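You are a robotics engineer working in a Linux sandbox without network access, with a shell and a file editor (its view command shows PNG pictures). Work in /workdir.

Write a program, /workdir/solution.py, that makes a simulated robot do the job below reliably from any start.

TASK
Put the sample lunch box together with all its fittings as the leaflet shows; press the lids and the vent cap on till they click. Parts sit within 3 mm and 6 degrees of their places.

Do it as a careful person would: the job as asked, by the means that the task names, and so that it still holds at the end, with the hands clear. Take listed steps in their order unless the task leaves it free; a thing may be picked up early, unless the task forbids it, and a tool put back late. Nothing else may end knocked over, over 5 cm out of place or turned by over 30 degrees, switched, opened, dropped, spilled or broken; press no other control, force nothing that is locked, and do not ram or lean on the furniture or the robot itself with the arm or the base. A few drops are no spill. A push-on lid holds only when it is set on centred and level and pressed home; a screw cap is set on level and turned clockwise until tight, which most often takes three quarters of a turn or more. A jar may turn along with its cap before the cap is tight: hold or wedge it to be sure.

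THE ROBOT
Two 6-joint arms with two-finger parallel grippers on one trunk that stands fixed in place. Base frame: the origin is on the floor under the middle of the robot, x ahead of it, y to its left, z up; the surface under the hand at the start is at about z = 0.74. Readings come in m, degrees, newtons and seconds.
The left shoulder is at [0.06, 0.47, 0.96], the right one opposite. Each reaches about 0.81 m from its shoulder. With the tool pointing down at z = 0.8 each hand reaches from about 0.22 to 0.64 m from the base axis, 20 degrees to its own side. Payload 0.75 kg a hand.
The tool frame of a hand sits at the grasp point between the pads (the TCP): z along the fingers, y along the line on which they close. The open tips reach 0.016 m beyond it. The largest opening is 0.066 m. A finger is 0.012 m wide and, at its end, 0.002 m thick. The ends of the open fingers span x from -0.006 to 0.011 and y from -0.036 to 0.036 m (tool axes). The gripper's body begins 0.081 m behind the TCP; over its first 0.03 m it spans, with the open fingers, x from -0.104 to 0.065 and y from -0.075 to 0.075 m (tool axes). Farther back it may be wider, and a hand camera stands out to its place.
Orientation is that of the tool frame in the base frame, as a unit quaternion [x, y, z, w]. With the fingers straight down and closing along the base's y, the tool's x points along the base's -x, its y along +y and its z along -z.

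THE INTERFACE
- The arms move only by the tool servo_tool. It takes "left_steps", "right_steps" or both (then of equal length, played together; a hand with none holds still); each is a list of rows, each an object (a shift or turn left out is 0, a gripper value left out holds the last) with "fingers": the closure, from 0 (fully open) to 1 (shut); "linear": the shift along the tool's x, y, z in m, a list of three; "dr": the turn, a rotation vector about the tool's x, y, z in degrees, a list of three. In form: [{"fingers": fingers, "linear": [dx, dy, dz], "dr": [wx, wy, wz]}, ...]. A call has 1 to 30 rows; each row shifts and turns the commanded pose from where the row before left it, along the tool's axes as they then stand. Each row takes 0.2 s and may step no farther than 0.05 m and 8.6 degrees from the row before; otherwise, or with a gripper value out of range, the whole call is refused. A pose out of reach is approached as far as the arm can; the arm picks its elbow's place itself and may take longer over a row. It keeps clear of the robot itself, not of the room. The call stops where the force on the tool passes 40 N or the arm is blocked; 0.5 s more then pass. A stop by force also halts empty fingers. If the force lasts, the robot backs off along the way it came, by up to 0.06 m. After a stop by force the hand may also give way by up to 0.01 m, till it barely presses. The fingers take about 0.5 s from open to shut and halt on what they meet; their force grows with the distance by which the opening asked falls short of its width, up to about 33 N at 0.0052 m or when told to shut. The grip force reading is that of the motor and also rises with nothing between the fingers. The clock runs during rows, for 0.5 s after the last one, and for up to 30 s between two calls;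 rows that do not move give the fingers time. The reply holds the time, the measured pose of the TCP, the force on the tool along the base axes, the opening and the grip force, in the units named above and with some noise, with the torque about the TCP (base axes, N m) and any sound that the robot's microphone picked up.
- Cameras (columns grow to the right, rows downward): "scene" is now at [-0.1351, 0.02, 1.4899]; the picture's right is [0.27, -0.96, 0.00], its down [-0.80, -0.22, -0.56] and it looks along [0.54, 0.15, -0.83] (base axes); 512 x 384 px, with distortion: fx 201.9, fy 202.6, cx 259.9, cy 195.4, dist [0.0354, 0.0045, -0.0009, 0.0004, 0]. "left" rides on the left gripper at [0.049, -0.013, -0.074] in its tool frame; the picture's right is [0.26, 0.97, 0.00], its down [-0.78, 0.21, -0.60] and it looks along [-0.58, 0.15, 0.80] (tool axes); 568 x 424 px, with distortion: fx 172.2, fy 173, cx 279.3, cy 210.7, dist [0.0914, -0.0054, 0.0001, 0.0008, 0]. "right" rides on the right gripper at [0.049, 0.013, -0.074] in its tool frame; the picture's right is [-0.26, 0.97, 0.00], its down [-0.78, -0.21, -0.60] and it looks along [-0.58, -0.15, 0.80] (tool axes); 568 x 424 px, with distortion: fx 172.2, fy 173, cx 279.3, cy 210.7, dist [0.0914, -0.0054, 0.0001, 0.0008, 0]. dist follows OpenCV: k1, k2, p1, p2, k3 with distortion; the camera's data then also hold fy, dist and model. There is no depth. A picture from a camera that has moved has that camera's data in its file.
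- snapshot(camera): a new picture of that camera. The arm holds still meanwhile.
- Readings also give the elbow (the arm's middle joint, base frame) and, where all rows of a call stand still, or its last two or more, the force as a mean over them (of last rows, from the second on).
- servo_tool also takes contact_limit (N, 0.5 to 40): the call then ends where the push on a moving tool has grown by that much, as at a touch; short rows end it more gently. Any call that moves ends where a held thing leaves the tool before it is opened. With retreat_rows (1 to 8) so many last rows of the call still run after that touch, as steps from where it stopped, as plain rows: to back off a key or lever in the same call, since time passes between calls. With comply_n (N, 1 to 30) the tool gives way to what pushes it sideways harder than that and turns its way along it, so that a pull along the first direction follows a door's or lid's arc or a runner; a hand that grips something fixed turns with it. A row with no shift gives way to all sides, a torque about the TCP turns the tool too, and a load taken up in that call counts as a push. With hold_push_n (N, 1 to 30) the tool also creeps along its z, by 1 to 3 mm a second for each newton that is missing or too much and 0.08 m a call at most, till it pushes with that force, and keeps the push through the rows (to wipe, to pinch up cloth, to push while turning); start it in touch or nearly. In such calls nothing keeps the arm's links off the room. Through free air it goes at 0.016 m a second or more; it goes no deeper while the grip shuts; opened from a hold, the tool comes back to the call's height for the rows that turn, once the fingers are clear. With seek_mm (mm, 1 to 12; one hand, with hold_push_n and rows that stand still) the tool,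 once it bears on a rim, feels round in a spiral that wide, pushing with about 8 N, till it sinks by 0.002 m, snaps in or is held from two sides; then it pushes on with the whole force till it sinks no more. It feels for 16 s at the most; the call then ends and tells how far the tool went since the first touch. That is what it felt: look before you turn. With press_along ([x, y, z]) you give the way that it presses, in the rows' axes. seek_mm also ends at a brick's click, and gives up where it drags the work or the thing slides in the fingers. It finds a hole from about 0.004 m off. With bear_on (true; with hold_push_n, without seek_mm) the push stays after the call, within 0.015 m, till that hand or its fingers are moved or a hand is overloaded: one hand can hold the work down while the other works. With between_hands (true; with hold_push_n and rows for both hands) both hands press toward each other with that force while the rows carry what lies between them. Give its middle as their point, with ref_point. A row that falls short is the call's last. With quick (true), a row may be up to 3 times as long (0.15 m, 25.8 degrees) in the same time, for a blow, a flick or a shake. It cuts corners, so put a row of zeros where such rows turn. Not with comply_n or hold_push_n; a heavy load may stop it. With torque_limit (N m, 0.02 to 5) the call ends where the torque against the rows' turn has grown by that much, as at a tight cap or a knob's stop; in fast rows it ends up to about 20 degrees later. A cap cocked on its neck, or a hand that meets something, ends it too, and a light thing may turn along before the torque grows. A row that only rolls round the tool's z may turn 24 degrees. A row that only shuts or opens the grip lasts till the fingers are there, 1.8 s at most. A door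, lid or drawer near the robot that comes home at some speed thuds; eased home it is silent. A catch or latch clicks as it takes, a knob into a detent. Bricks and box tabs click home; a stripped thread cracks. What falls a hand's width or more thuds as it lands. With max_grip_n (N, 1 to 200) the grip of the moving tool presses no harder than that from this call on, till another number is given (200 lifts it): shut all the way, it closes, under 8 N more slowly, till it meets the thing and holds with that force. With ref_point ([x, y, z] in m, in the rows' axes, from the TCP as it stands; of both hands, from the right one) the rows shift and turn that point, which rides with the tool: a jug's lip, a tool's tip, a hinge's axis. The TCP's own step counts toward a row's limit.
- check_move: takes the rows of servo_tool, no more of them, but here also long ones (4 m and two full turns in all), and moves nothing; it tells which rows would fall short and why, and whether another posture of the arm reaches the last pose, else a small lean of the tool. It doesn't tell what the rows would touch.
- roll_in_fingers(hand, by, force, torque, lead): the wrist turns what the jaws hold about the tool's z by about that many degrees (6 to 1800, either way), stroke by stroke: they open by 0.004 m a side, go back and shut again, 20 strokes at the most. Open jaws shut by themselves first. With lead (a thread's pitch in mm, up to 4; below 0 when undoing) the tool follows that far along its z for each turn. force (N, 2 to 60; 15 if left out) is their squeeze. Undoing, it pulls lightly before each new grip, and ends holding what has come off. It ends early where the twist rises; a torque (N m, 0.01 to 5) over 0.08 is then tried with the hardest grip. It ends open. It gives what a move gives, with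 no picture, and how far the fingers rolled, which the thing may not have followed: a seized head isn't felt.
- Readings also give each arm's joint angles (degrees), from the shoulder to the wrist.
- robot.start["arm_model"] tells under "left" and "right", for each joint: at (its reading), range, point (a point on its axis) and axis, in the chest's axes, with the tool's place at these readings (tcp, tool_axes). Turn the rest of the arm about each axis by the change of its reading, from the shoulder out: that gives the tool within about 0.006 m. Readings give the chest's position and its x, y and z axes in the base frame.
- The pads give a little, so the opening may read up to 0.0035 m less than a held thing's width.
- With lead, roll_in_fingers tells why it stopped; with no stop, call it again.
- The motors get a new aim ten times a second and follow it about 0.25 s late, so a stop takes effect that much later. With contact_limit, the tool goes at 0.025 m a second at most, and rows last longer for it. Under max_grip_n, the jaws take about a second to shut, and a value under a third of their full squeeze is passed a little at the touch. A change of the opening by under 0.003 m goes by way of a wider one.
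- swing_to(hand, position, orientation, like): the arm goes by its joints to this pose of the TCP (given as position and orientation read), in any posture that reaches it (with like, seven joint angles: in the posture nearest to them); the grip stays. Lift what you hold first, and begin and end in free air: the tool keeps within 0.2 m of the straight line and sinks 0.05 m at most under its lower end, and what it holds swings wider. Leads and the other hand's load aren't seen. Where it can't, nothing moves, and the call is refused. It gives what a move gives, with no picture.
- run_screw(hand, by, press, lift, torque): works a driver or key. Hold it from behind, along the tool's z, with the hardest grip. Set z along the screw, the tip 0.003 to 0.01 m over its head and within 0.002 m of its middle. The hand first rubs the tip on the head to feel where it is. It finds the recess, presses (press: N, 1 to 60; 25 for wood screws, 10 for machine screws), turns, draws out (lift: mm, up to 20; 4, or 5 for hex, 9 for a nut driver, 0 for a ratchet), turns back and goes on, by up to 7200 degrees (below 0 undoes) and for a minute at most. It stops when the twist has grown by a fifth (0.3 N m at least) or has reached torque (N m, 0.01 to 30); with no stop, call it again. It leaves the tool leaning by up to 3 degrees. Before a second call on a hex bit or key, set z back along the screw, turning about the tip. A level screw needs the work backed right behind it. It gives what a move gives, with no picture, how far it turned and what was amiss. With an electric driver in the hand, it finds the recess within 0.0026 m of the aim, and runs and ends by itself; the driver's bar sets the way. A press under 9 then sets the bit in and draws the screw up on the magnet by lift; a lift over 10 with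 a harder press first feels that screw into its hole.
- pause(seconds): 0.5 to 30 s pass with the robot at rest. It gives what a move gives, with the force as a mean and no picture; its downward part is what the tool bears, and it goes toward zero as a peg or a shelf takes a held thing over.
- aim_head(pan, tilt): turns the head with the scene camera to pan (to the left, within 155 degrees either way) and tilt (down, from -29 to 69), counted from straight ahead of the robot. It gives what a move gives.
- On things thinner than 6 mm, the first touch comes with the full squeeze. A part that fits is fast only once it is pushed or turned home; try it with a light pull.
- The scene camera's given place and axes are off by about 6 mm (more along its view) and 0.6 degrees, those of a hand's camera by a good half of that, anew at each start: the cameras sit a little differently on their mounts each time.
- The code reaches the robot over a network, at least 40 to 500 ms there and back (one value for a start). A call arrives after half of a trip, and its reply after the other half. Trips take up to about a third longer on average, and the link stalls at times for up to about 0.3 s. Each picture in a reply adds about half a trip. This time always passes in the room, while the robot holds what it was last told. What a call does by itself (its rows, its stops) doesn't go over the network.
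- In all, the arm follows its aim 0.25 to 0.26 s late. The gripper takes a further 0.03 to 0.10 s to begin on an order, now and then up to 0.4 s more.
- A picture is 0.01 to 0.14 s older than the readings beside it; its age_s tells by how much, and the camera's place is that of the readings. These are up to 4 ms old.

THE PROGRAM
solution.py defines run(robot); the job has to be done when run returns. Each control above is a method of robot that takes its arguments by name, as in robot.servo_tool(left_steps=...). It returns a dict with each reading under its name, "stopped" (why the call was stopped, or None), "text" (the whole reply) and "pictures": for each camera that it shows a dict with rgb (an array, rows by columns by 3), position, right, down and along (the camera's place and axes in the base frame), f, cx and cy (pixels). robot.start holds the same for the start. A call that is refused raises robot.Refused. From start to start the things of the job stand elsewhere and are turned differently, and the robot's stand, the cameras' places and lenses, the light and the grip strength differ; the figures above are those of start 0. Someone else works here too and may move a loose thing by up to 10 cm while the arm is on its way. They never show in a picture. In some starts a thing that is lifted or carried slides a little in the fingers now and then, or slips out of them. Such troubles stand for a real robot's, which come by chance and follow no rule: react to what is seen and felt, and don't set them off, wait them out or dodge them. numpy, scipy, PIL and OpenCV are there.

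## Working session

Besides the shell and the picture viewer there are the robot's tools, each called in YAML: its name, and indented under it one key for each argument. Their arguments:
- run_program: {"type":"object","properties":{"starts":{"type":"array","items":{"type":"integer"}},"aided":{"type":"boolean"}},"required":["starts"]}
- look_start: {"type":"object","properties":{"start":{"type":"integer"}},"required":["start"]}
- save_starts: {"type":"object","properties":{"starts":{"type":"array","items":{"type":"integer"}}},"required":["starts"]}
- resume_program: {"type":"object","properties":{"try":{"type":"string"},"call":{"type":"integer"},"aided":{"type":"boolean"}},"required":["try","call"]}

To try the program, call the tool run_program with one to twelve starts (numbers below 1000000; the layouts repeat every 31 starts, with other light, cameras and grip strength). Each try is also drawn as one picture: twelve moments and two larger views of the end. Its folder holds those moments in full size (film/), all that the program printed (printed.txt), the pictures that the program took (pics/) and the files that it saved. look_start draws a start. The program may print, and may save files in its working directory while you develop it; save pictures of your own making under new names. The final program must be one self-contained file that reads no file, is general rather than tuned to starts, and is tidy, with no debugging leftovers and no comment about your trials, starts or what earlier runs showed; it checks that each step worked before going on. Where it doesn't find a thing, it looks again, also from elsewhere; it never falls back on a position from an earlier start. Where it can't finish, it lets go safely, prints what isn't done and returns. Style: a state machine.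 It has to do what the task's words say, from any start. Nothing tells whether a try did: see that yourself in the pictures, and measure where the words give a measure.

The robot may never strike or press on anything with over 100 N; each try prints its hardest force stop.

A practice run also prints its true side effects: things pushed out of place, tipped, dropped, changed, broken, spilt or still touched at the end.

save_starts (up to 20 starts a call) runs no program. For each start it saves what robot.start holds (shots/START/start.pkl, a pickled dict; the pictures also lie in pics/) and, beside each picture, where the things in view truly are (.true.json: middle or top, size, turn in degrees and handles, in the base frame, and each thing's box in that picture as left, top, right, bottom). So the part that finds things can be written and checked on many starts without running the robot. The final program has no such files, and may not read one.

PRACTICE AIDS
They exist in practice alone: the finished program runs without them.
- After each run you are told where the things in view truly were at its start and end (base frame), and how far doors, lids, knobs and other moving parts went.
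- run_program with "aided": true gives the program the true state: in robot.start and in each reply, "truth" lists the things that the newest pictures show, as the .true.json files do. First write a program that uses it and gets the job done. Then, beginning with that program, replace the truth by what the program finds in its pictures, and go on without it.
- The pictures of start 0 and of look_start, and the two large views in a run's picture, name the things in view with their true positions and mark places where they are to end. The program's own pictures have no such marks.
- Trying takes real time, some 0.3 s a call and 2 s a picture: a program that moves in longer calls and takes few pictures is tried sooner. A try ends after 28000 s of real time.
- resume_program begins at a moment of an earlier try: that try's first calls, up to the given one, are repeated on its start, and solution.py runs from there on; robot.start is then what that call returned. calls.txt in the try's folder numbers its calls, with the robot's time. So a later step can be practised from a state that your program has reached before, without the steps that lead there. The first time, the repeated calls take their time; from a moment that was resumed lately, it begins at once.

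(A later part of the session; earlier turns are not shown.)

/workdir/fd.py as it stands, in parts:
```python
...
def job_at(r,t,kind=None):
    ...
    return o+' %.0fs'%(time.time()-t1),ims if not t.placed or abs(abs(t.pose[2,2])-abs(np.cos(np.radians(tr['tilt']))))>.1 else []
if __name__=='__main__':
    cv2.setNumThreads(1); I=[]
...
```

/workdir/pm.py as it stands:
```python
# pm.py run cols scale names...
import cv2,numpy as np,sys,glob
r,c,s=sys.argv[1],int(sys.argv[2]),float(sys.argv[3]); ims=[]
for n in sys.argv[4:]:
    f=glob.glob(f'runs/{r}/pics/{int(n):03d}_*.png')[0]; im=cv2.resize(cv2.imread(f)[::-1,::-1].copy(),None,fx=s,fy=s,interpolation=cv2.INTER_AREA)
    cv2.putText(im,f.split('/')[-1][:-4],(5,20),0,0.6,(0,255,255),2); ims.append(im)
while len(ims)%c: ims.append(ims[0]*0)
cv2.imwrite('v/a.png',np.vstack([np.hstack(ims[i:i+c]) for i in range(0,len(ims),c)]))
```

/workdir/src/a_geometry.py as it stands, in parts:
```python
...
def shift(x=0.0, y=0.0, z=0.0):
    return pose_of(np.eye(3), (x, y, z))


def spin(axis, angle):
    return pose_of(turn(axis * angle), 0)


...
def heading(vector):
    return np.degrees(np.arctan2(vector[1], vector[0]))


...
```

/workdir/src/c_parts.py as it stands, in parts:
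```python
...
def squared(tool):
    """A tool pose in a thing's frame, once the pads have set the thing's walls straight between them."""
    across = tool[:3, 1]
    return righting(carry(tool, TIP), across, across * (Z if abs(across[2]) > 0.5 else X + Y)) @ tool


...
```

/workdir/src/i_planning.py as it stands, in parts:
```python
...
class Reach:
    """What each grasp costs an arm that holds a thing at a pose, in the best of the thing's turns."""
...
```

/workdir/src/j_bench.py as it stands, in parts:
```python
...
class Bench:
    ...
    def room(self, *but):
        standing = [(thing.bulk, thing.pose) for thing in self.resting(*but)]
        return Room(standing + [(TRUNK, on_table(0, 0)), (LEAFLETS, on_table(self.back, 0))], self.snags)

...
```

```bash
cd /workdir && cat > rc.py <<'E'
from fd import *
def puts(j,t,slack=0):
    held=[g._replace(pose=squared(g.pose)) for g in t.grasps]; room=j.bench.room(t)
    return [Reach(a,room,t.goal,t.turns,held,slack).costs.min() for a in j.arms]
if __name__=='__main__':
  for T in(634.9,775):
    j,t0=job_at('048_start221',T,'plan'); t=j.part; b=j.bench; p=b.box.pose; print(t.name,p[:2,3],round(heading(p[:3,0]),1),'grooved',b.grooved.local[:3,3],round(heading(b.grooved.local[:3,0]),1),'back',round(b.back))
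    for dx,dy,yaw in((0,0,0),(8,0,0),(8,4,-2),(20,0,0),(40,0,0),(0,-40,0),(30,-40,-8),(-40,0,0),(-90,0,0)):
        b.box.pose=shift(dx,dy)@p@spin(Z,yaw); print('  box',dx,dy,yaw,*[np.array(puts(j,t,s)) for s in(0,2,4)])
    b.box.pose=p; g=b.grooved.local
    for d in(1,2): b.grooved.local=shift(d)@g; print('  divider',d,*[np.array(puts(j,t,s)) for s in(0,2,4)])
    b.grooved.local=g
    for d in(20,40): b.back-=20; print('  back',-d,*[np.array(puts(j,t,s)) for s in(0,2,4)])
E
python3 rc.py; python3 pm.py 047_start221 4 0.6 246 253 256 262; grep -n "LEAFLETS =\|LOW\b.*=\|HIGH =" src/*.py | head -4
```

```text
orange pot [517.5  68.4] -93.8 grooved [ 8.  -0.2  4. ] 90.0 back 750
  box 0 0 0 [29.3  inf] [8.8 inf] [7.7 inf]
  box 8 0 0 [31.5  inf] [10.8  inf] [8.8 inf]
  box 8 4 -2 [27.5  inf] [8.6 inf] [7.5 inf]
  box 20 0 0 [inf inf] [27.7  inf] [11.7  inf]
  box 40 0 0 [inf inf] [inf inf] [32.7  inf]
  box 0 -40 0 [ inf 30.9] [inf 22.] [52.2  8.9]
  box 30 -40 -8 [inf inf] [inf inf] [60.6 61.1]
  box -40 0 0 [15.3  inf] [ 5.8 32.9] [ 5.8 12.9]
  box -90 0 0 [ 3.1 19. ] [2.3 8.4] [1.6 6.6]
  divider 1 [29.3  inf] [8.8 inf] [7.7 inf]
  divider 2 [29.3  inf] [8.8 inf] [7.7 inf]
  back -20 [29.3  inf] [8.8 inf] [7.7 inf]
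  back -40 [29.3  inf] [8.8 inf] [7.7 inf]
orange pot lid [512.7  63.8] -92.8 grooved [ 8.  -0.2  4. ] 90.0 back 750
  box 0 0 0 [18.4  inf] [15.9 44.8] [26.9 32.9]
  box 8 0 0 [20.8  inf] [16.5  inf] [27.5 36.4]
  box 8 4 -2 [18.1  inf] [16.2  inf] [26.8  inf]
  box 20 0 0 [29.3  inf] [17.9  inf] [28.4  inf]
  box 40 0 0 [inf inf] [23.1  inf] [30.1  inf]
  box 0 -40 0 [ inf 26.5] [ inf 16.1] [33.5 26.6]
  box 30 -40 -8 [inf inf] [ inf 24.8] [32.8 31.6]
  box -40 0 0 [14.8 29.6] [14.8 17.3] [25.7 27.4]
  box -90 0 0 [14.2 15.9] [14.2 15. ] [16.7 25.6]
  divider 1 [18.4  inf] [15.9 44.8] [26.9 32.9]
  divider 2 [18.4  inf] [15.9 44.8] [26.9 32.9]
  back -20 [18.4  inf] [15.9 44.8] [26.9 32.9]
  back -40 [18.4  inf] [15.9 44.8] [26.9 32.9]
src/e_kinematics.py:8:    LOW = np.array([-150, -80, 31, -150, 14, -166])
src/e_kinematics.py:9:    HIGH = np.array([150, 69, 155, 150, 118, 166])
src/j_bench.py:6:LEAFLETS = Shape("white", [block((start, 300), (-520, 580), (0, top))
```

View /workdir/v/a.png

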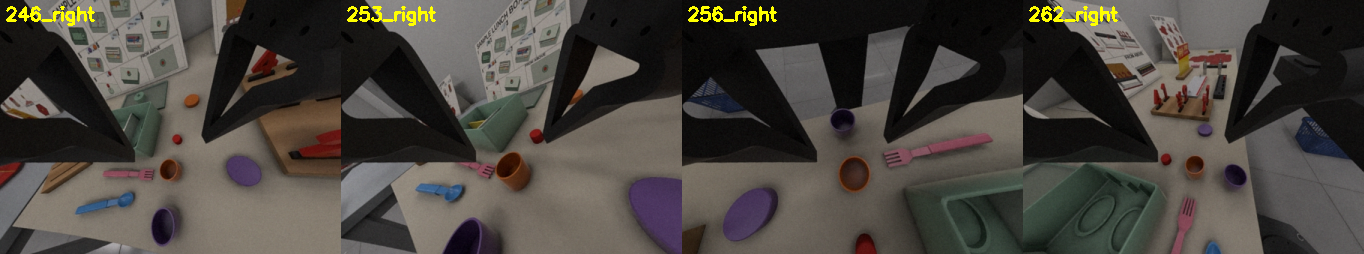

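```bash
cd /workdir && cat src/i_planning.py
```

```text
# ---------------------------------------------------------------- planning

RISE = 70.0
CRAMP = np.array([np.inf, 25, 14, 0, 5, 0, 0, 0])
Hold = namedtuple("Hold", "pose width opening")
Route = namedtuple("Route", "cost way arm hold spot")
Way = Enum("Way", "DIRECT HAND_OVER RELAY DRAG")
NO_ROUTE = Route(np.inf, None, None, None, None)


def cheapest(routes):
    return min(routes, key=lambda route: route.cost, default=NO_ROUTE)


def unhandiness(places, room):
    """How poor places on the table are to work at, with so much room around them."""
    return norm(places - (320, 0), axis=-1) - 4 * np.minimum(room, 28)


def strain(arm, tools, *others, slack=0.0):
    """How awkward tool poses are for an arm that must also get straight to the other poses."""
    first, cost = arm.angles_for(tools), 0
    for angles in (first, *map(arm.angles_for, others)):
        margin = arm.linkage.margin(angles)
        fine = (margin > -slack) & (abs(angles - first).max(-1) < 70)
        cost = cost + np.where(fine, np.maximum(20 - margin, 0) ** 2 / 60 + 3 * np.maximum(4 - margin, 0), np.inf)
    return cost


class Reach:
    """What each grasp costs an arm that holds a thing at a pose, in the best of the thing's turns."""

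    def __init__(self, arm, room, pose, turns, grasps, slack=0.0):
        self.grasps = grasps
        tools = pose @ turns[:, None] @ np.array([grasp.pose for grasp in grasps])
        costs = strain(arm, tools, shift(z=RISE) @ tools, slack=slack / 2)
        costs[tools[..., 2, 2] >= -0.45] = np.inf
        widths, clearances = np.array([grasp.width for grasp in grasps]), np.zeros(costs.shape, int)
        for width in set(widths):
            chosen = np.isfinite(costs) & (widths == width)
            clearances[chosen] = room.clearance(shift(z=slack) @ tools[chosen], hand_points(width + 3 - slack))
        costs += CRAMP[clearances] + 8 * room.snagging(tools) ** 2 + [grasp.cost / 2 for grasp in grasps]
        best = costs.argmin(0), np.arange(len(widths))
        self.costs, self.turns, self.clearances = costs[best], turns[best[0]], clearances[best]

    def hold(self, index):
        grasp = self.grasps[index]
        return Hold(self.turns[index] @ grasp.pose, grasp.width, min(grasp.width + 3 + self.clearances[index], WIDEST))


class Planner:
    """Finds the cheapest way to get a part from where it lies into its seat."""

    def __init__(self, arms, bench, thing):
        self.arms, self.bench, self.thing, self.room = arms, bench, thing, bench.room(thing)
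        held = [grasp._replace(pose=squared(grasp.pose)) for grasp in thing.grasps]
        self.puts = {arm: Reach(arm, self.room, thing.goal, thing.turns, held).costs for arm in arms}
        self.passing = self.passing_costs()

    def passing_costs(self):
        """What it costs to hand the part over from each grasp to each other; upright parts need no hand-over."""
        thing = self.thing
        fingers = np.array([carry(grasp.pose, [TIP, -30 * Z]) for grasp in thing.grasps])
        if not (thing.plate or thing.toppled):
            return np.full((len(fingers),) * 2, np.inf)
        if thing.round:
            ways = fingers[:, 0] - fingers[:, 1]
            return np.where(np.outer(ways[:, 2], ways[:, 2]) < 0, 100, np.inf)
        spacing = fingers[..., 0].min(1)[:, None] - fingers[..., 0].max(1)
        spacing = np.maximum(spacing, spacing.T)
        return np.where(spacing > (50 if thing.plate else 35), 60 + np.maximum(72 - spacing, 0), np.inf)

    def reach(self, arm, pose):
        return Reach(arm, self.room, pose, self.thing.turns, self.thing.grasps)

    def best(self):
        route = self.onward(self.thing.pose)
        if route.cost > (130 if self.thing.plate else 65):
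            route = cheapest([route, *self.relays()])
        if route.cost > (200 if self.thing.plate else 80):
            route = cheapest([route, *self.drags()])
        return route

    def onward(self, pose):
        """The best route from a pose on which the part isn't laid down again."""
        routes = []
        for arm, other in (self.arms, self.arms[::-1]):
            pick = self.reach(arm, pose)
            for way, costs in ((Way.DIRECT, pick.costs + self.puts[arm]),
                               (Way.HAND_OVER, pick.costs + (self.passing + self.puts[other]).min(1))):
                routes.append(Route(costs.min(), way, arm, pick.hold(costs.argmin()), None))
        return cheapest(routes)

    def elbow_room(self, poses):
        """How far the part would be, at each pose, from anything but bare table."""
        free = self.bench.bare & (self.room.heights(GRID)[..., 0] == 0)
        distances = CELL * cv2.distanceTransform(free.astype(np.uint8), cv2.DIST_L2, 3)
        points = np.array([carry(pose, self.thing.shape.edges[::4, 0]) for pose in poses])
        return distances[cells_of(points)].min(1)

    def spots(self, lie, count=24):
        """Places on the table between the arms where the part can lie in some way."""
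        places = np.array(list(itertools.product(range(250, 560, 15), range(-210, 300, 15),
                                                 range(0, 360, 360 if self.thing.round and upright(lie) else 30))))
        poses = np.array([on_table(*place) @ lie for place in places])
        room = self.elbow_room(poses)
        costs = np.where(room > 9, unhandiness(places[:, :2], room), np.inf)
        for _ in range(count):
            if np.isfinite(costs.min()):
                yield poses[costs.argmin()]
                costs[norm(places - places[costs.argmin()], axis=1) < 40] = np.inf

    def relays(self):
        """Routes by way of a spot on the table."""
        thing = self.thing
        picks = {arm: self.reach(arm, thing.pose) for arm in self.arms}
        picks = {arm: pick for arm, pick in picks.items() if np.isfinite(pick.costs.min())}
        lies = map(thing.grounded, [*thing.lies, thing.pose] if thing.toppled else [thing.settled(thing.pose)])
        for spot in itertools.chain(*map(self.spots, lies)) if picks else ():
            onward = self.onward(spot).cost
            for arm, pick in picks.items():
                costs = pick.costs + self.reach(arm, spot).costs + 30 + onward
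                yield Route(costs.min(), Way.RELAY, arm, pick.hold(costs.argmin()), spot)

    def ways_out(self, arm):
        """Routes on which the arm that holds the part gets rid of it, if need be askew and just above the table."""
        thing, grasp = self.thing, Grasp(inverse(self.thing.local), arm.hold.width, 0)
        hanging = DOWN @ thing.local
        for penalty, attitude in ((0, thing.settled(hanging)), (700, thing.pose), (900, hanging)):
            lie = thing.grounded(attitude)
            drop = max(-carry(lie @ grasp.pose, hand_points(grasp.width))[:, 2].min(), 0)
            for spot in self.spots(shift(z=drop) @ lie):
                cost = Reach(arm, self.room, spot, thing.turns, [grasp]).costs[0] + 40 * drop
                yield Route(cost + (penalty or min(self.onward(spot).cost, 500)), Way.RELAY, arm, None, spot)

    def trailing(self, point, step):
        """Where the part ends when it is pulled by one of its points."""
        lever = (point - self.thing.middle) * (1, 1, 0)
        skew = wrap(heading(lever) - heading(step))
        tow = norm(lever) + self.thing.shape.radius ** 2 / (3 * norm(lever) + 1e-6)
        left = 2 * np.degrees(np.arctan(np.tan(np.radians(skew / 2)) * np.exp(-norm(step) / tow)))
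        return shift(*point + step) @ spin(Z, left - skew) @ shift(*-point) @ self.thing.pose

    def pulls(self):
        """Pulls that bring the part within reach, or else into the open: cost, point, its step and the last pose."""
        thing, firm = self.thing, self.bench.room(*self.bench.parts)
        inner = 0.9 * thing.shape.edges[::4, 0] + 0.1 * thing.shape.middle
        summit = np.r_[thing.middle[:2], carry(thing.pose, thing.shape.corners)[:, 2].max()]
        points = summit[None] if thing.toppled else carry(thing.pose, np.reshape(thing.touches, (-1, 3)))
        for point, bearing, length in itertools.product(points, range(0, 360, 15), (45, 75, 110)):
            step, lever = length * turn(Z * bearing) @ X, point - thing.middle
            swept = np.array([shift(z=2) @ self.trailing(point, share * step) for share in np.linspace(0.2, 1, 5)])
            spot, middles = self.trailing(point, step), swept[:, 0] @ np.r_[thing.shape.middle, 1]
            if (point[2] < points[:, 2].mean() - 1 or lever @ unit(step) < -5 or firm.clearance(swept, inner).min() == 0
                    or middles.min() < min(thing.middle[0], 310)):
                continue
            room = self.elbow_room([spot])[0]
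            onward = min(self.onward(spot).cost, 130 + min(self.reach(arm, spot).costs.min() for arm in self.arms),
                         700 + unhandiness(spot[:2, 3], room) if room else np.inf)
            bumps = (self.room.clearance(swept, inner) == 0).sum() + 2 * (room == 0)
            if np.isfinite(onward):
                yield onward + 12 * bumps + length / 20 + apart(spot, thing.pose)[1] / 2, point, step, spot

    def drags(self):
        """Routes on which the shut fingertips first pull the part along the table."""
        fist = hand_points(0)
        for (cost, point, step, spot), arm in itertools.product(self.pulls(), self.arms):
            tools = shift(*point) @ BEARINGS @ shift(*-TIP - 4.5 * Z)
            ends = spot @ inverse(self.thing.pose) @ tools
            costs = strain(arm, tools, shift(z=45) @ tools, ends, shift(z=45) @ ends) + 40 * (1 + tools[:, 2, 2])
            for poses in (tools, ends, shift(*step / 2) @ tools):
                fine = np.isfinite(costs)
                costs[fine] += 2 * CRAMP[self.room.clearance(shift(z=2) @ poses[fine], fist)]
            hold = Hold(inverse(self.thing.pose) @ tools[costs.argmin()], 0, 0)
            yield Route(45 + cost + costs.min() / 2, Way.DRAG, arm, hold, spot)


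ATTITUDES = np.array([pose_of(rotation, 0) for rotation in Rotation.random(2500, 0).as_matrix()])
BACK_OFF = shift(z=-55)


def meeting(giver, taker, room, stations, costs):
    """A pose in the air for the giver's load, and the best of the taker's poses that are given in its frame."""
    held, hand = inverse(giver.load.local), hand_points(30)
    giving = cKDTree(carry(held, hand_points(giver.opening + 16)))
    swept = np.r_[hand, carry(BACK_OFF, hand)]
    gaps = np.array([giving.query(carry(pose, swept))[0].min() for pose in stations])
    costs = costs + np.where(gaps > 14, np.maximum(45 - gaps, 0), np.inf)
    chosen = np.argsort(costs)[:min(140, np.isfinite(costs).sum())]
    places = np.concatenate([shift(*spot) @ ATTITUDES for spot in itertools.product((320, 380), (-50, 50), (900, 960))])

    def effort(arm, tools):
        outside = -tools[..., 1, 2] * arm.outward
        twisted = np.maximum(abs(arm.angles_for(tools)[..., 3]) - 45, 0)
        crossing = np.where(outside > -0.1, 30 * np.maximum(0.4 - outside, 0), np.inf)
        return strain(arm, tools, tools @ BACK_OFF) + twisted / 4 + crossing

    giver_costs = effort(giver, places @ held)
    some = np.argsort(giver_costs)[:2500]
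    places = places[some]
    totals = giver_costs[some, None] + effort(taker, places[:, None] @ stations[chosen]) + costs[chosen]
    for flat in np.argsort(totals, axis=None)[:min(500, np.isfinite(totals).sum())]:
        place, index = places[flat // len(chosen)], chosen[flat % len(chosen)]
        tools = [shift(z=-20) @ place @ pose @ back for pose in (held, stations[index]) for back in (SAME, BACK_OFF)]
        if room.clearance(tools, hand).min() == Room.MARGINS[-1]:
            return place, index
    raise Trouble(f"the hands can't meet at the {giver.load.name}")
```

```bash
cd /workdir && cat rc.py && grep -n "slack" src/*.py && grep -n "out of reach" src/*.py
```

```text
from fd import *
def puts(j,t,slack=0):
    held=[g._replace(pose=squared(g.pose)) for g in t.grasps]; room=j.bench.room(t)
    return [Reach(a,room,t.goal,t.turns,held,slack).costs.min() for a in j.arms]
if __name__=='__main__':
  for T in(634.9,775):
    j,t0=job_at('048_start221',T,'plan'); t=j.part; b=j.bench; p=b.box.pose; print(t.name,p[:2,3],round(heading(p[:3,0]),1),'grooved',b.grooved.local[:3,3],round(heading(b.grooved.local[:3,0]),1),'back',round(b.back))
    for dx,dy,yaw in((0,0,0),(8,0,0),(8,4,-2),(20,0,0),(40,0,0),(0,-40,0),(30,-40,-8),(-40,0,0),(-90,0,0)):
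        b.box.pose=shift(dx,dy)@p@spin(Z,yaw); print('  box',dx,dy,yaw,*[np.array(puts(j,t,s)) for s in(0,2,4)])
    b.box.pose=p; g=b.grooved.local
    for d in(1,2): b.grooved.local=shift(d)@g; print('  divider',d,*[np.array(puts(j,t,s)) for s in(0,2,4)])
    b.grooved.local=g
    for d in(20,40): b.back-=20; print('  back',-d,*[np.array(puts(j,t,s)) for s in(0,2,4)])
src/i_planning.py:22:def strain(arm, tools, *others, slack=0.0):
src/i_planning.py:27:        fine = (margin > -slack) & (abs(angles - first).max(-1) < 70)
src/i_planning.py:35:    def __init__(self, arm, room, pose, turns, grasps, slack=0.0):
src/i_planning.py:38:        costs = strain(arm, tools, shift(z=RISE) @ tools, slack=slack / 2)
src/i_planning.py:43:            clearances[chosen] = room.clearance(shift(z=slack) @ tools[chosen], hand_points(width + 3 - slack))
src/m_hands.py:88:        arm.line(next((goal for goal in goals if np.isfinite(strain(arm, goal, slack=3))), goals[-1]), pace=14)
src/m_hands.py:137:            if (np.isfinite(strain(arm, way[-1], slack=3))
src/m_hands.py:171:        reaches = (Reach(arm, self.bench.room(thing), place, turns, [grasp], slack) for slack in (0, 2, 4, 6))
src/e_kinematics.py:45:        """The joint angles for one or many tool poses; out of reach, the elbow comes out straight."""
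src/f_arm.py:101:                raise Halted(f"the {self.side} arm was halted ({reply['stopped'] or 'out of reach'})")
src/n_job.py:157:            raise Trouble(f"the {self.part.name} is out of reach")
```

```bash
cd /workdir && cat src/n_job.py
```

```text
# ---------------------------------------------------------------- the state machine

State = Enum("State", "CALIBRATE CHOOSE SEARCH INSPECT REVIEW PLAN APPROACH DRAG PICK HAND_OVER LAY_DOWN BRING LOWER "
                      "PRESS RELEASE CHECK NUDGE RECOVER FINISH END")


class Job:
    """Each state is a method of the same name, which does one step and gives the next state."""

    SURVEY = ((305, 180, -12, 15), (370, 120, -4, -20), (490, 190, 8, 30), (440, 320, -4, 0))
    CALIBRATION = ((0, 0, 220, 66), (-30, -65, 200, 66), (30, -130, 200, 50), (0, 0, 160, 66), (30, 65, 200, 40),
                   (-30, 130, 200, 66))
    FEELING = [(0, 0)] * 3 + [(0, 0.9), (0.9, 0), (0, -0.9), (-0.9, 0),
                              (1.2, 1.2), (-1.2, -1.2), (1.2, -1.2), (-1.2, 1.2)]
    PATIENCE = 10

    def __init__(self, robot):
        self.robot = robot
        self.arms = [Arm(robot, "left"), Arm(robot, "right")]
        self.bench = Bench()
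        self.hands = Hands(self.arms, self.bench)
        self.calibrated = self.ribs_known = False
        self.part = self.origin = self.route = self.arm = self.trouble = self.failed = self.missing = None
        self.setbacks = self.tries = self.reviews = 0

    def run(self):
        state = State.CALIBRATE
        while state is not State.END:
            try:
                state = getattr(self, state.name.lower())()
            except (Trouble, self.robot.Refused) as trouble:
                self.trouble, self.failed, self.setbacks = trouble, state, self.setbacks + 1
                state = State.RECOVER if self.setbacks < self.PATIENCE + 4 else State.FINISH

    def survey(self, aside=0.0):
        """Pictures of the table from the hands that are empty, each with the arm that took it."""
        shots, empty = [], [arm for arm in self.arms[::-1] if arm.load is None]
        for arm, (x, y, tilt, roll) in itertools.product(empty, self.SURVEY):
            pose = shift(x, 20 + (y + aside) * arm.outward, 1025) @ spin(Y, 180 - tilt) @ spin(Z, roll * arm.outward)
            self.hands.go(arm, arm.angles_for(pose), WIDEST)
            shots.append((arm, arm.look().picture))
        return shots

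    def calibrate(self):
        """Finds the box, calibrates both arms on it and on their fingers, and finds everything else."""
        bench, box = self.bench, self.bench.box
        for arm in self.arms:
            arm.swing(self.hands.home(arm))
        shots = self.survey(-30 * (self.setbacks % 3))
        for arm in self.arms:
            arm.tint = table_tint(views_of(shot for shot in shots if shot[0] is arm))
        box.local = None
        box.pose = Finder(bench, views_of(shots)).roughly(box)
        if not box.placed:
            raise Trouble("the box is not to be seen")
        calibration, close_shots, seen = Calibration(self.arms, box), [], []
        for arm, picture in shots:
            calibration.learn_fingers(arm, picture, WIDEST)
        for arm, (forearm, roll, distance, opening) in itertools.product(self.arms, self.CALIBRATION):
            angles, _ = viewpoint(arm, bench.room(), box.middle, distance, lambda angles, sights: (
                abs(angles[:, [3, 5]] - (forearm, roll)).sum(1) / 2 + 0.7 * angle_between(sights, -Z)
                + np.maximum(50 - angles[:, 2], 0)))
            self.hands.go(arm, angles, opening)
            close_shots.append((arm, arm.look().picture))
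            calibration.learn_fingers(*close_shots[-1], arm.opening)
            seen.append(calibration.learn_box(*close_shots[-1], arm.opening))
            if seen[-3:].count(False) == 3 or seen[-6:].count(False) > 3:
                raise Trouble("the box is not where it was")
        matchers = [Matcher(view, box.shape) for view in views_of(close_shots)]
        box.pose = max((box.pose @ turned for turned in TWOFOLD), key=lambda pose: sum(
            matcher.refine(pose, pose, spread(1, 1, 1, 0.5, 0.5, 0.5)).support for matcher in matchers))
        Finder(bench, views_of(shots), box.middle, 420).take_stock()
        if len(bench.known()) < len(bench.things):
            Finder(bench, views_of(shots + self.survey(50)), box.middle, 500).take_stock()
        self.calibrated = True
        return State.CHOOSE

    def choose(self):
        """Takes up the first part that isn't fitted yet."""
        part = next((part for part in self.bench.parts if not part.fitted), None)
        if part is not self.part:
            self.part, self.setbacks, self.trouble = part, 0, None
            self.bench.false_alarms.clear()
        if part is None:
            return State.FINISH
        if self.missing or part.local is None:
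            return State.SEARCH
        if isinstance(part.carrier, Arm):
            return State.BRING
        if part is self.bench.lid and self.reviews < 4:
            return State.REVIEW
        return State.INSPECT if part is self.bench.grooved else State.PLAN

    def search(self):
        """Looks for a thing around where it was, then over the whole table."""
        thing = self.missing or self.part
        before = thing.middle if isinstance(self.trouble, Lost) and thing.placed else np.inf
        if not any(finder.relocate(thing) for finder in self.finders(thing)):
            raise Trouble(f"the {thing.name} is not to be found")
        if norm(thing.middle - before) < 5:
            self.bench.false_alarms.append(thing)
        self.missing = None
        doubtful = thing.round or thing.slides or not upright(thing.pose)
        return State.INSPECT if thing is self.part and doubtful else State.CHOOSE

    def finders(self, thing):
        if thing.placed:
            middle = np.r_[thing.middle[:2], TABLE]
            views = [self.hands.view(middle, 230, -Z + 0.45 * side * Y + 0.2 * X) for side in (-1, 1)]
            yield Finder(self.bench, views, middle, 170)
        yield Finder(self.bench, views_of(self.survey(60 * (int(self.setbacks + 1) % 3 - 1))))

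    def inspect(self):
        """Looks closely which way up a part lies."""
        part, before = self.part, self.part.pose
        along = turn(Z * heading(np.cross(Z, before[:3, 2]) if part.round else before[:3, 0])) @ X
        across = np.cross(Z, along)
        views = [self.hands.view(part.middle, 140, *(-Z + 0.65 * (end * along + side * across) for end in (-1, 1)))
                 for side in (-1, 1)]
        if not part.plate:
            views.append(self.hands.view(part.middle, 140, -Z))
        if not Finder(self.bench, views, part.middle, 50).relocate(part):
            raise Lost(part)
        if part.round:
            read_mouth(part, views)
        if part is self.bench.grooved:
            self.find_ribs(views, before)
        return State.PLAN

    def find_ribs(self, views, before):
        """Ribs that don't show on the grooved divider are underneath."""
        part = self.part
        self.ribs_known = read_ribs(part, views)
        if not self.ribs_known and part.pose[2, 2] > 0.8:
            raise Trouble("the divider's ribs are not to be seen")
        if not self.ribs_known:
            part.pose = min(part.pose @ FLIPS, key=lambda pose: 3 * pose[2, 1] - pose[:3, 0] @ before[:3, 0])

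    def review(self):
        """Before the lid goes on, sees that no loose piece has been shifted since it was laid in."""
        bench = self.bench
        self.reviews += 1
        for piece in (part for part in bench.parts if part.slides):
            view = self.hands.view(piece.middle, 150, -Z)
            if (bench.refit(view, bench.box, resting_doubt(SAME, 4, 3))
                    and bench.refit(view, piece, resting_doubt(SAME, 2, 1.5)) and piece.astray > 2.1):
                self.part, piece.fitted = piece, False
                return State.CHECK
        return State.PLAN

    def plan(self):
        self.route = Planner(self.arms, self.bench, self.part).best()
        if np.isinf(self.route.cost):
            self.missing = self.part
            raise Trouble(f"the {self.part.name} is out of reach")
        self.arm, self.origin = self.route.arm, self.part.pose
        return State.APPROACH

    def approach(self):
        """Goes over the part and sees that it still lies as the plan has it."""
        arm, part, route, planned = self.arm, self.part, self.route, self.origin
        if part is self.bench.lid and route.way is Way.DIRECT:
            reach = Reach(arm, self.bench.room(part), part.goal, part.turns, [Grasp(*route.hold[:2], 0)], 3)
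            self.hands.go(arm, arm.angles_for(shift(z=25) @ part.goal @ reach.hold(0).pose), WIDEST)
            self.bench.require(arm.look(), self.bench.box, resting_doubt(SAME, 4, 3))
        height = 45 if route.way is Way.DRAG else RISE
        self.hands.go(arm, arm.angles_for(shift(z=height) @ planned @ route.hold.pose), WIDEST)
        self.bench.require(arm.look(), part, resting_doubt(planned, 5, 5))
        if max(apart(planned, part.pose)) > 9:
            raise Trouble(f"the {part.name} lies differently")
        return State.DRAG if route.way is Way.DRAG else State.PICK

    def drag(self):
        self.hands.drag(self.arm, self.part, self.route.hold, self.route.spot)
        self.missing, self.setbacks = self.part, self.setbacks + 1
        return State.SEARCH if self.setbacks < self.PATIENCE else State.FINISH

    def pick(self):
        self.origin = self.part.pose
        self.hands.pick(self.arm, self.part, self.route.hold)
        return {Way.DIRECT: State.BRING, Way.HAND_OVER: State.HAND_OVER, Way.RELAY: State.LAY_DOWN}[self.route.way]

    def hand_over(self):
        if self.part is self.bench.grooved and not self.ribs_known:
            self.ribs_known = read_ribs(self.part, [self.hands.show_ribs(self.arm)])
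            if not self.ribs_known:
                raise Trouble("the divider's ribs are not to be seen")
            self.arm.note_hold()
        self.arm = self.hands.hand_over(self.arm)
        return State.BRING

    def lay_down(self):
        self.hands.lay_down(self.arm, self.route.spot)
        self.setbacks += 0.5
        return State.CHOOSE if self.setbacks < self.PATIENCE else State.FINISH

    def bring(self):
        self.hands.bring(self.arm)
        self.tries = 0
        return State.LOWER

    def lower(self):
        """Tries the seat; where the part is held up, it tries again a little to one side."""
        if self.tries == len(self.FEELING):
            raise Trouble(f"the {self.part.name} doesn't go into its place")
        self.tries += 1
        if not self.hands.lower(self.arm, shift(*self.FEELING[self.tries - 1])):
            return State.LOWER
        return State.PRESS if self.part.snaps else State.RELEASE

    def press(self):
        """Presses ever harder till the part clicks."""
        for force in (15, 22, 29, 35):
            if self.arm.sounds:
                break
            self.arm.push(force)
        return State.RELEASE if self.arm.sounds else State.LOWER

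    def release(self):
        self.hands.let_go(self.arm, self.part.base)
        self.part.pose = self.part.goal
        self.hands.rise(self.arm)
        return State.CHECK

    def check(self):
        """Sees whether the part sits in its seat."""
        bench, part = self.bench, self.part
        self.arm.grip(WIDEST)
        view = self.hands.view(part.middle, 150, -Z) if part.slides else self.arm.look()
        if part is not bench.lid:
            bench.refit(view, bench.landmark, resting_doubt(SAME, 4, 3))
        if not (bench.refit(view, part, resting_doubt(SAME, 1.5, 1.5)) or part.snaps
                or bench.refit(view, part, (3, 3, 3, 4, 4, 3))):
            raise Lost(part)
        if part.slides and 1.7 + 0.1 * self.setbacks < part.astray < 7 and self.setbacks < self.PATIENCE:
            return State.NUDGE
        distance, angle = apart(part.pose, part.goal)
        askew = distance > 2 + 0.25 * self.setbacks + part.plate or angle > 5
        if self.arm.sounds[-1] == "pop" if part.snaps else askew:
            part.ride(None, part.pose)
            if self.trouble and self.failed is State.CHECK:
                self.missing = part
            raise Trouble(f"the {part.name} doesn't sit well")
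        part.fitted = True
        if part is bench.lid:
            bench.close()
        else:
            part.pose = between(part.goal, part.pose, 0.5)
        return State.CHOOSE

    def nudge(self):
        self.plan()
        self.setbacks += 1
        self.hands.nudge(self.arm, self.part, self.route.hold)
        return State.RELEASE

    def recover(self):
        """Gets the hands clear and starts the part anew; a load is kept only while the box is looked for."""
        print(f"Setback: {self.trouble}.")
        if isinstance(self.trouble, Lost):
            self.missing = self.trouble.thing
        if self.failed in (State.APPROACH, State.PICK) and self.arm.load is None:
            self.bench.snags.append(self.origin @ self.route.hold.pose)
        for arm in sorted(self.arms, key=self.hands.holds):
            arm.anchored &= not isinstance(self.trouble, Halted)
            if arm.load is not None and not self.hands.holds(arm):
                self.missing = arm.load
            self.hands.withdraw(arm)
        if self.setbacks >= self.PATIENCE:
            return State.FINISH
        for arm in self.arms:
            if arm.load is not None and self.missing is not self.bench.landmark:
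                self.arm, self.route, self.missing = arm, self.way_out(arm), arm.load
                return State.LAY_DOWN
        return State.CHOOSE if self.calibrated else State.CALIBRATE

    def way_out(self, arm):
        """The route to a free spot for an arm's load, or else back to where it was picked up."""
        route = cheapest(Planner(self.arms, self.bench, arm.load).ways_out(arm))
        return route if np.isfinite(route.cost) else route._replace(spot=self.origin)

    def finish(self):
        """Lays down what is still held, clears the hands and tells what is left undone."""
        for arm in sorted(self.arms, key=self.hands.holds):
            try:
                self.hands.withdraw(arm)
                if arm.load is not None:
                    self.hands.lay_down(arm, self.way_out(arm).spot)
                self.hands.park(arm)
            except (Trouble, self.robot.Refused) as trouble:
                print(f"The {arm.side} arm is not parked: {trouble}.")
        undone = [part.name for part in self.bench.parts if not part.fitted]
        reason = self.trouble or "it took too many tries"
        print(f"Not fitted: {', '.join(undone)}, as {reason}." if undone else "The lunch box is put together.")
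        return State.END


def run(robot):
    Job(robot).run()
```

```bash
cd /workdir && cat src/m_hands.py; ls runs 2>/dev/null | tail -3; ls -d */047_start221 2>/dev/null
```

```text
# ---------------------------------------------------------------- handling

class Hands:
    """What the two arms do with things."""

    DETOURS = sorted(itertools.product((0, 12, 25), (0, 5, 10, 16, 24, 34)), key=sum)
    # How far a load may be from where it was gripped, along and about the tool's axes.
    GRIPPED = (1.4, 0.25, 0.6, 0.5, 0.9, 0.4)
    DROOPED = (1.5, 0.25, 2, 0.6, 3.5, 0.4)
    SLID = (4, 0.25, 4, 0.5, 8, 0.4)

    def __init__(self, arms, bench):
        self.arms, self.bench = arms, bench

    def other(self, arm):
        return self.arms[arm is self.arms[0]]

    @staticmethod
    def home(arm):
        return arm.angles_for(shift(330, 470 * arm.outward, 1030) @ DOWN)

    @staticmethod
    def hull(arm, opening=None):
        """Points on a hand and on its load, in the tool frame."""
        points = hand_points(max(arm.opening, opening or 0))
        return points if arm.load is None else np.r_[points, carry(arm.load.local, arm.load.shape.edges[::3, 0])]

    def park(self, arm):
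        if abs(arm.angles - self.home(arm)).max() > 10:
            self.travel(arm, self.home(arm))

    def go(self, arm, angles, opening=None):
        """Takes one arm somewhere, with the other out of its way."""
        self.park(self.other(arm))
        self.travel(arm, angles, opening)

    def travel(self, arm, goal, opening=None):
        """Takes an arm to some joint angles, if need be by way of its home."""
        if not arm.anchored:
            arm.swing(np.clip(arm.angles, Linkage.LOW, Linkage.HIGH))
        if not any(all(self.arch(arm, stop, opening) for stop in stops) for stops in ([goal], [self.home(arm), goal])):
            raise Trouble(f"the {arm.side} arm finds no free way")

    def arch(self, arm, goal, opening):
        """Goes by the joints, in an arch that clears the things on the table and the other hand, if there is one."""
        room, hull, other, start = self.bench.room(), self.hull(arm, opening), self.other(arm), arm.angles
        neighbour = cKDTree(np.r_[carry(other.pose, self.hull(other)), other.forearm(other.angles)])

        def path(shares, out, up):
            bulge = np.sin(np.pi * shares)[:, None] * (out * arm.outward, -up, 0.6 * up, 0, 0.4 * up, 0)
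            return np.clip(start + shares[:, None] * (goal - start) + bulge, Linkage.LOW - 3, Linkage.HIGH + 3)

        def gap(angles):
            points = np.r_[carry(arm.pose_at(angles), hull[::3]), arm.forearm(angles)]
            return neighbour.query(points, distance_upper_bound=40)[0].min()

        shares = np.linspace(0, 1, int(abs(goal - start).max() / 3) + 12)[1:-1]
        margins = 22 * np.sin(np.pi * shares)
        for ends, detour in itertools.product((0, 0.15), self.DETOURS):
            stations = list(zip(path(shares, *detour), margins))
            sunk = np.array([shift(z=-margin) @ arm.pose_at(angles) for angles, margin in stations])
            if (room.clearance(sunk[abs(shares - 0.5) < 0.5 - ends], hull).min() > 0
                    and all(gap(angles) > 8 + margin for angles, margin in stations)):
                speed = abs(np.diff(path(shares, *detour), axis=0)).max(0) * len(shares)
                arm.follow(path(eased(int(max(speed / (4.5, 4, 5, 7, 7, 7))) + 2), *detour), opening)
                arm.relax()
                return True
        return False

    def view(self, target, distance, *sights):
        """A picture of a point, as nearly along one of the sights as a free hand can take it."""
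        def wish(_, lines):
            return 2 * np.min([angle_between(lines, sight) for sight in sights], axis=0)

        room = self.bench.room()
        options = [(*viewpoint(arm, room, target, distance, wish), arm) for arm in self.arms if arm.load is None]
        angles, _, arm = min(options, key=lambda option: option[1] + 0.05 * norm(option[2].pose[:3, 3] - target))
        if angles is None:
            raise Trouble("no camera gets near enough")
        self.go(arm, angles, WIDEST)
        return arm.look()

    def rise(self, arm, height=RISE):
        """Goes straight up, as far of the height as the joints allow."""
        goals = [shift(z=height * share) @ arm.pose for share in (1, 0.8, 0.6, 0.4)]
        arm.line(next((goal for goal in goals if np.isfinite(strain(arm, goal, slack=3))), goals[-1]), pace=14)

    def withdraw(self, arm):
        """Takes a hand away from whatever it is near, and opens it if it has lost its load."""
        if arm.load is not None and not self.holds(arm):
            self.let_go(arm, self.other(arm) if self.other(arm).load is arm.load else None)
        if arm.load is None and apart(arm.pose, self.other(arm).pose)[0] < 130:
            arm.line(arm.pose @ BACK_OFF)
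        lowest = carry(arm.pose, self.hull(arm))[:, 2].min() - TABLE
        if lowest < RISE:
            self.rise(arm, RISE + 5 - lowest)

    def close_on(self, arm, thing, hold, way, doubt):
        """Closes in on a thing against the direction `way` and grips it; gives the pose in which it was last seen."""
        def above(height):
            return shift(*height * way) @ thing.pose @ hold.pose

        near = carry(inverse(hold.pose), thing.shape.edges[:, 0]) - TIP
        depth = (near[abs(near[:, 0]) < 25] @ (way @ above(0)[:3, :3])).max(initial=0) + 4
        hover = min(depth + 12, 40)
        room = self.bench.room(thing)
        openings = [min(hold.width + extra, WIDEST) for extra in (30, 16)]
        arm.line(above(hover), opening=next(
            (wide for wide in openings if room.clearance([above(hover)], hand_points(wide))[0] > 1), hold.opening))
        self.bench.require(arm.look(), thing, doubt)
        arm.grip(hold.opening + 8 * isinstance(thing.carrier, Arm))
        arm.line(above(hover - 9), above(0), pace=8)
        if arm.short_of(above(0), way) > np.clip(depth / 3, 1.2, 3.2):
            arm.line(above(0), touching=True)
        if arm.short_of(above(0), way) > 3.5:
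            raise Trouble(f"the fingers don't get down to the {thing.name}")
        arm.relax()
        arm.grip(0)
        seen, missed = thing.pose, to_twist(inverse(above(0)) @ arm.pose) * (1, 0, 1, 0, 1, 0)
        arm.load, arm.hold = thing, hold._replace(pose=squared(hold.pose) @ from_twist(missed))
        thing.carrier, thing.local = arm, inverse(arm.hold.pose)
        self.feel_load(arm)
        return seen

    def pick(self, arm, thing, hold):
        self.close_on(arm, thing, hold, Z, resting_doubt(thing.pose, 1.5, 1.2))
        self.lift(arm)
        self.see_load(arm, arm.look())

    def lift(self, arm):
        """Takes a load up; from near the table's front edge it goes inward as it rises, as far as there is room."""
        margin = carry(arm.load.pose, arm.load.shape.corners)[:, 0].min() - GRID[self.bench.area][:, 0].min()
        for inward in np.arange(min(65 - margin, 45), 10, -10):
            way = [shift(share * inward, 0, share * RISE) @ arm.pose for share in np.linspace(0.15, 1, 12)]
            if (np.isfinite(strain(arm, way[-1], slack=3))
                    and self.bench.room().clearance(shift(z=-8) @ way, self.hull(arm)).min() >= 4):
                arm.line(way[-1], pace=14)
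                return
        self.rise(arm)

    @staticmethod
    def holds(arm):
        return arm.load is not None and max(arm.hold.width - 5, 0.4) < arm.opening < arm.hold.width + 3

    def feel_load(self, arm):
        if not self.holds(arm):
            raise Lost(arm.load, "in the fingers")

    def see_load(self, arm, view):
        """Looks how the load sits in the fingers; True if it has slid."""
        self.feel_load(arm)
        thing = arm.load
        thing.local = inverse(arm.hold.pose)
        tight = self.bench.fit(view, thing, self.DROOPED if thing.plate else self.GRIPPED)
        loose = self.bench.fit(view, thing, self.SLID)
        moved = norm(carry(loose.pose - tight.pose, thing.shape.corners), axis=1).max()
        slid = loose.support > max(tight.support + 0.14, 0.45) and moved > 1.5
        if slid or tight.support > 0.42:
            thing.pose = (loose if slid else tight).pose
            slid |= apart(thing.local, inverse(arm.hold.pose))[1] > 4
        if slid:
            arm.note_hold()
        return slid

    def orient(self, arm, place, turns):
        """Chooses which of some turns the load takes at a place, and how far the fingers can open there."""
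        thing = arm.load
        grasp = Grasp(inverse(thing.local), arm.hold.width, 0)
        reaches = (Reach(arm, self.bench.room(thing), place, turns, [grasp], slack) for slack in (0, 2, 4, 6))
        reach = next((reach for reach in reaches if np.isfinite(reach.costs[0])), None)
        if reach is None:
            raise Trouble(f"the {thing.name} can't be set down as it is held")
        arm.hold = reach.hold(0)._replace(pose=reach.turns[0] @ arm.hold.pose)
        thing.local = thing.local @ inverse(reach.turns[0])

    def let_go(self, arm, carrier=None):
        arm.load.ride(carrier, arm.load.pose)
        arm.load = None
        arm.relax()
        arm.grip(arm.hold.opening)

    def lay_down(self, arm, spot):
        thing = arm.load
        self.orient(arm, spot, thing.turns)
        self.go(arm, arm.angles_for(shift(z=RISE) @ spot @ inverse(thing.local)))
        self.see_load(arm, arm.look())
        arm.line(*(shift(z=height) @ spot @ inverse(thing.local) for height in (10, -1.5)), pace=10, touching=True)
        self.let_go(arm)
        thing.pose = spot
        self.rise(arm)

    def drag(self, arm, thing, hold, spot):
        """Pulls a thing along the table under the shut fingertips."""
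        start, end = thing.pose @ hold.pose, spot @ hold.pose
        arm.line(shift(z=12) @ start, opening=0)
        arm.line(start, pace=5, touching=True, force=5)
        arm.line(shift(z=arm.short_of(start)) @ end, pace=5, touching=True, force=5)
        thing.pose = spot
        self.rise(arm, 45)

    def meet(self, giver, stations, costs):
        """Brings the other hand near the best of some poses that are given in the load's frame."""
        taker, thing = self.other(giver), giver.load
        place, index = meeting(giver, taker, self.bench.room(), stations, costs)
        self.go(giver, giver.angles_for(place @ inverse(thing.local)))
        self.see_load(giver, giver.look())
        self.travel(taker, taker.angles_for(place @ stations[index] @ BACK_OFF), 50)
        return index

    def show_ribs(self, giver):
        """A picture of the grooved divider's far side, taken by the other hand."""
        taker, thing = self.other(giver), giver.load
        stations = np.array([shift(0, 4, 17.5) @ spin(Z, side) @ spin(X, 90) @ spin(Z, roll) @ shift(z=-125)
                             @ spin(X, -22) @ inverse(taker.mount)
                             for side in (-30, -15, 15, 30) for roll in range(0, 360, 36)])
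        self.meet(giver, stations, np.zeros(len(stations)))
        view = taker.look()
        if not self.bench.refit(view, thing, (3, 3, 3, 1, 1, 1)):
            raise Trouble(f"the {taker.side} hand doesn't see the {thing.name}")
        return view

    def hand_over(self, giver):
        """Passes the load to the other hand, in a grasp by which it can be fitted."""
        taker, thing = self.other(giver), giver.load
        put = Reach(taker, self.bench.room(), thing.goal, thing.turns, thing.grasps)
        usable = np.flatnonzero(np.isfinite(put.costs))
        holds = [hold._replace(pose=turned @ hold.pose) for hold in map(put.hold, usable) for turned in thing.turns]
        costs = np.repeat(put.costs[usable], len(thing.turns))
        hold = holds[self.meet(giver, np.array([hold.pose for hold in holds]), costs)]
        if not self.bench.refit(taker.look(), thing, (3, 3, 3, 1, 1, 1)):
            raise Trouble(f"the {taker.side} hand doesn't see the {thing.name}")
        hold = hold._replace(opening=hold.width + 10)
        self.close_on(taker, thing, hold, -taker.pose[:3, 2], (1.5, 1.5, 1.5, 0.5, 0.5, 0.5))
        giver.load = None
        giver.grip(giver.hold.width + 16)
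        giver.line(giver.pose @ BACK_OFF, pace=12)
        self.park(giver)
        self.see_load(taker, taker.look())
        return taker

    def over_seat(self, arm, height, offset=SAME):
        return shift(z=height) @ arm.load.goal @ offset @ inverse(arm.load.local)

    def bring(self, arm):
        """Takes the load to just above where it begins to touch its seat."""
        thing = arm.load
        self.orient(arm, thing.goal, thing.turns)
        arm.sounds.clear()
        self.go(arm, arm.angles_for(self.over_seat(arm, RISE)))
        self.aim(arm, (6, 6, 0.7, 0.4, 0.4, 4))
        entry = max(thing.entries, key=lambda entry: arm.linkage.margin(arm.angles_for(self.over_seat(arm, 50, entry))))
        arm.line(*(self.over_seat(arm, height, entry) for height in (RISE, thing.lead + 11)), pace=14)

    def aim(self, arm, doubt):
        """Looks at the load and at the box, which only its lid hides."""
        view = arm.look()
        if self.see_load(arm, view):
            self.orient(arm, arm.load.goal, SAME[None])
        if arm.load is not self.bench.lid:
            self.bench.require(view, self.bench.landmark, doubt)

    def lower(self, arm, offset):
        """Sets the load into its seat; False if it is held up on the way."""
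        thing = arm.load
        arm.line(self.over_seat(arm, thing.lead + 10), pace=14)
        self.aim(arm, (2.5, 2.5, 0.6, 0.3, 0.3, 1.5))
        arm.line(self.over_seat(arm, thing.lead + 2, offset), pace=5)
        for height in [*np.arange(thing.lead - 7, 4, -14), -1.5]:
            arm.line(self.over_seat(arm, height, offset), pace=5, touching=True)
            self.feel_load(arm)
            allowed = 7 if thing.plate and height < 0 else 4.8 if thing.snaps else 3.2
            if arm.short_of(self.over_seat(arm, max(height, 0))) > allowed:
                return False
        if not thing.snaps:
            self.centre(arm, self.over_seat(arm, 0, offset))
        return True

    @staticmethod
    def centre(arm, pose):
        """Takes the hand, at the height that it has, as exactly over a pose as the joints' friction lets it."""
        for _ in range(3):
            goal = shift(z=arm.short_of(pose)) @ pose
            if norm(carry(goal - arm.pose, TIP)) > 0.5:
                arm.line(goal, touching=True)

    def nudge(self, arm, thing, hold):
        """Shifts a thing that lies in its seat by as much as it has been seen to be off."""
        off = inverse(thing.pose) @ thing.goal
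        self.go(arm, arm.angles_for(shift(z=RISE) @ thing.pose @ hold.pose), WIDEST)
        goal = self.close_on(arm, thing, hold, Z, resting_doubt(SAME, 1.5, 1.2)) @ off @ inverse(thing.local)
        for height in (3, -1):
            arm.line(shift(z=height) @ goal, pace=5, touching=True)
        self.centre(arm, goal)
047_start225
047_start226
048_start221
runs/047_start221
```

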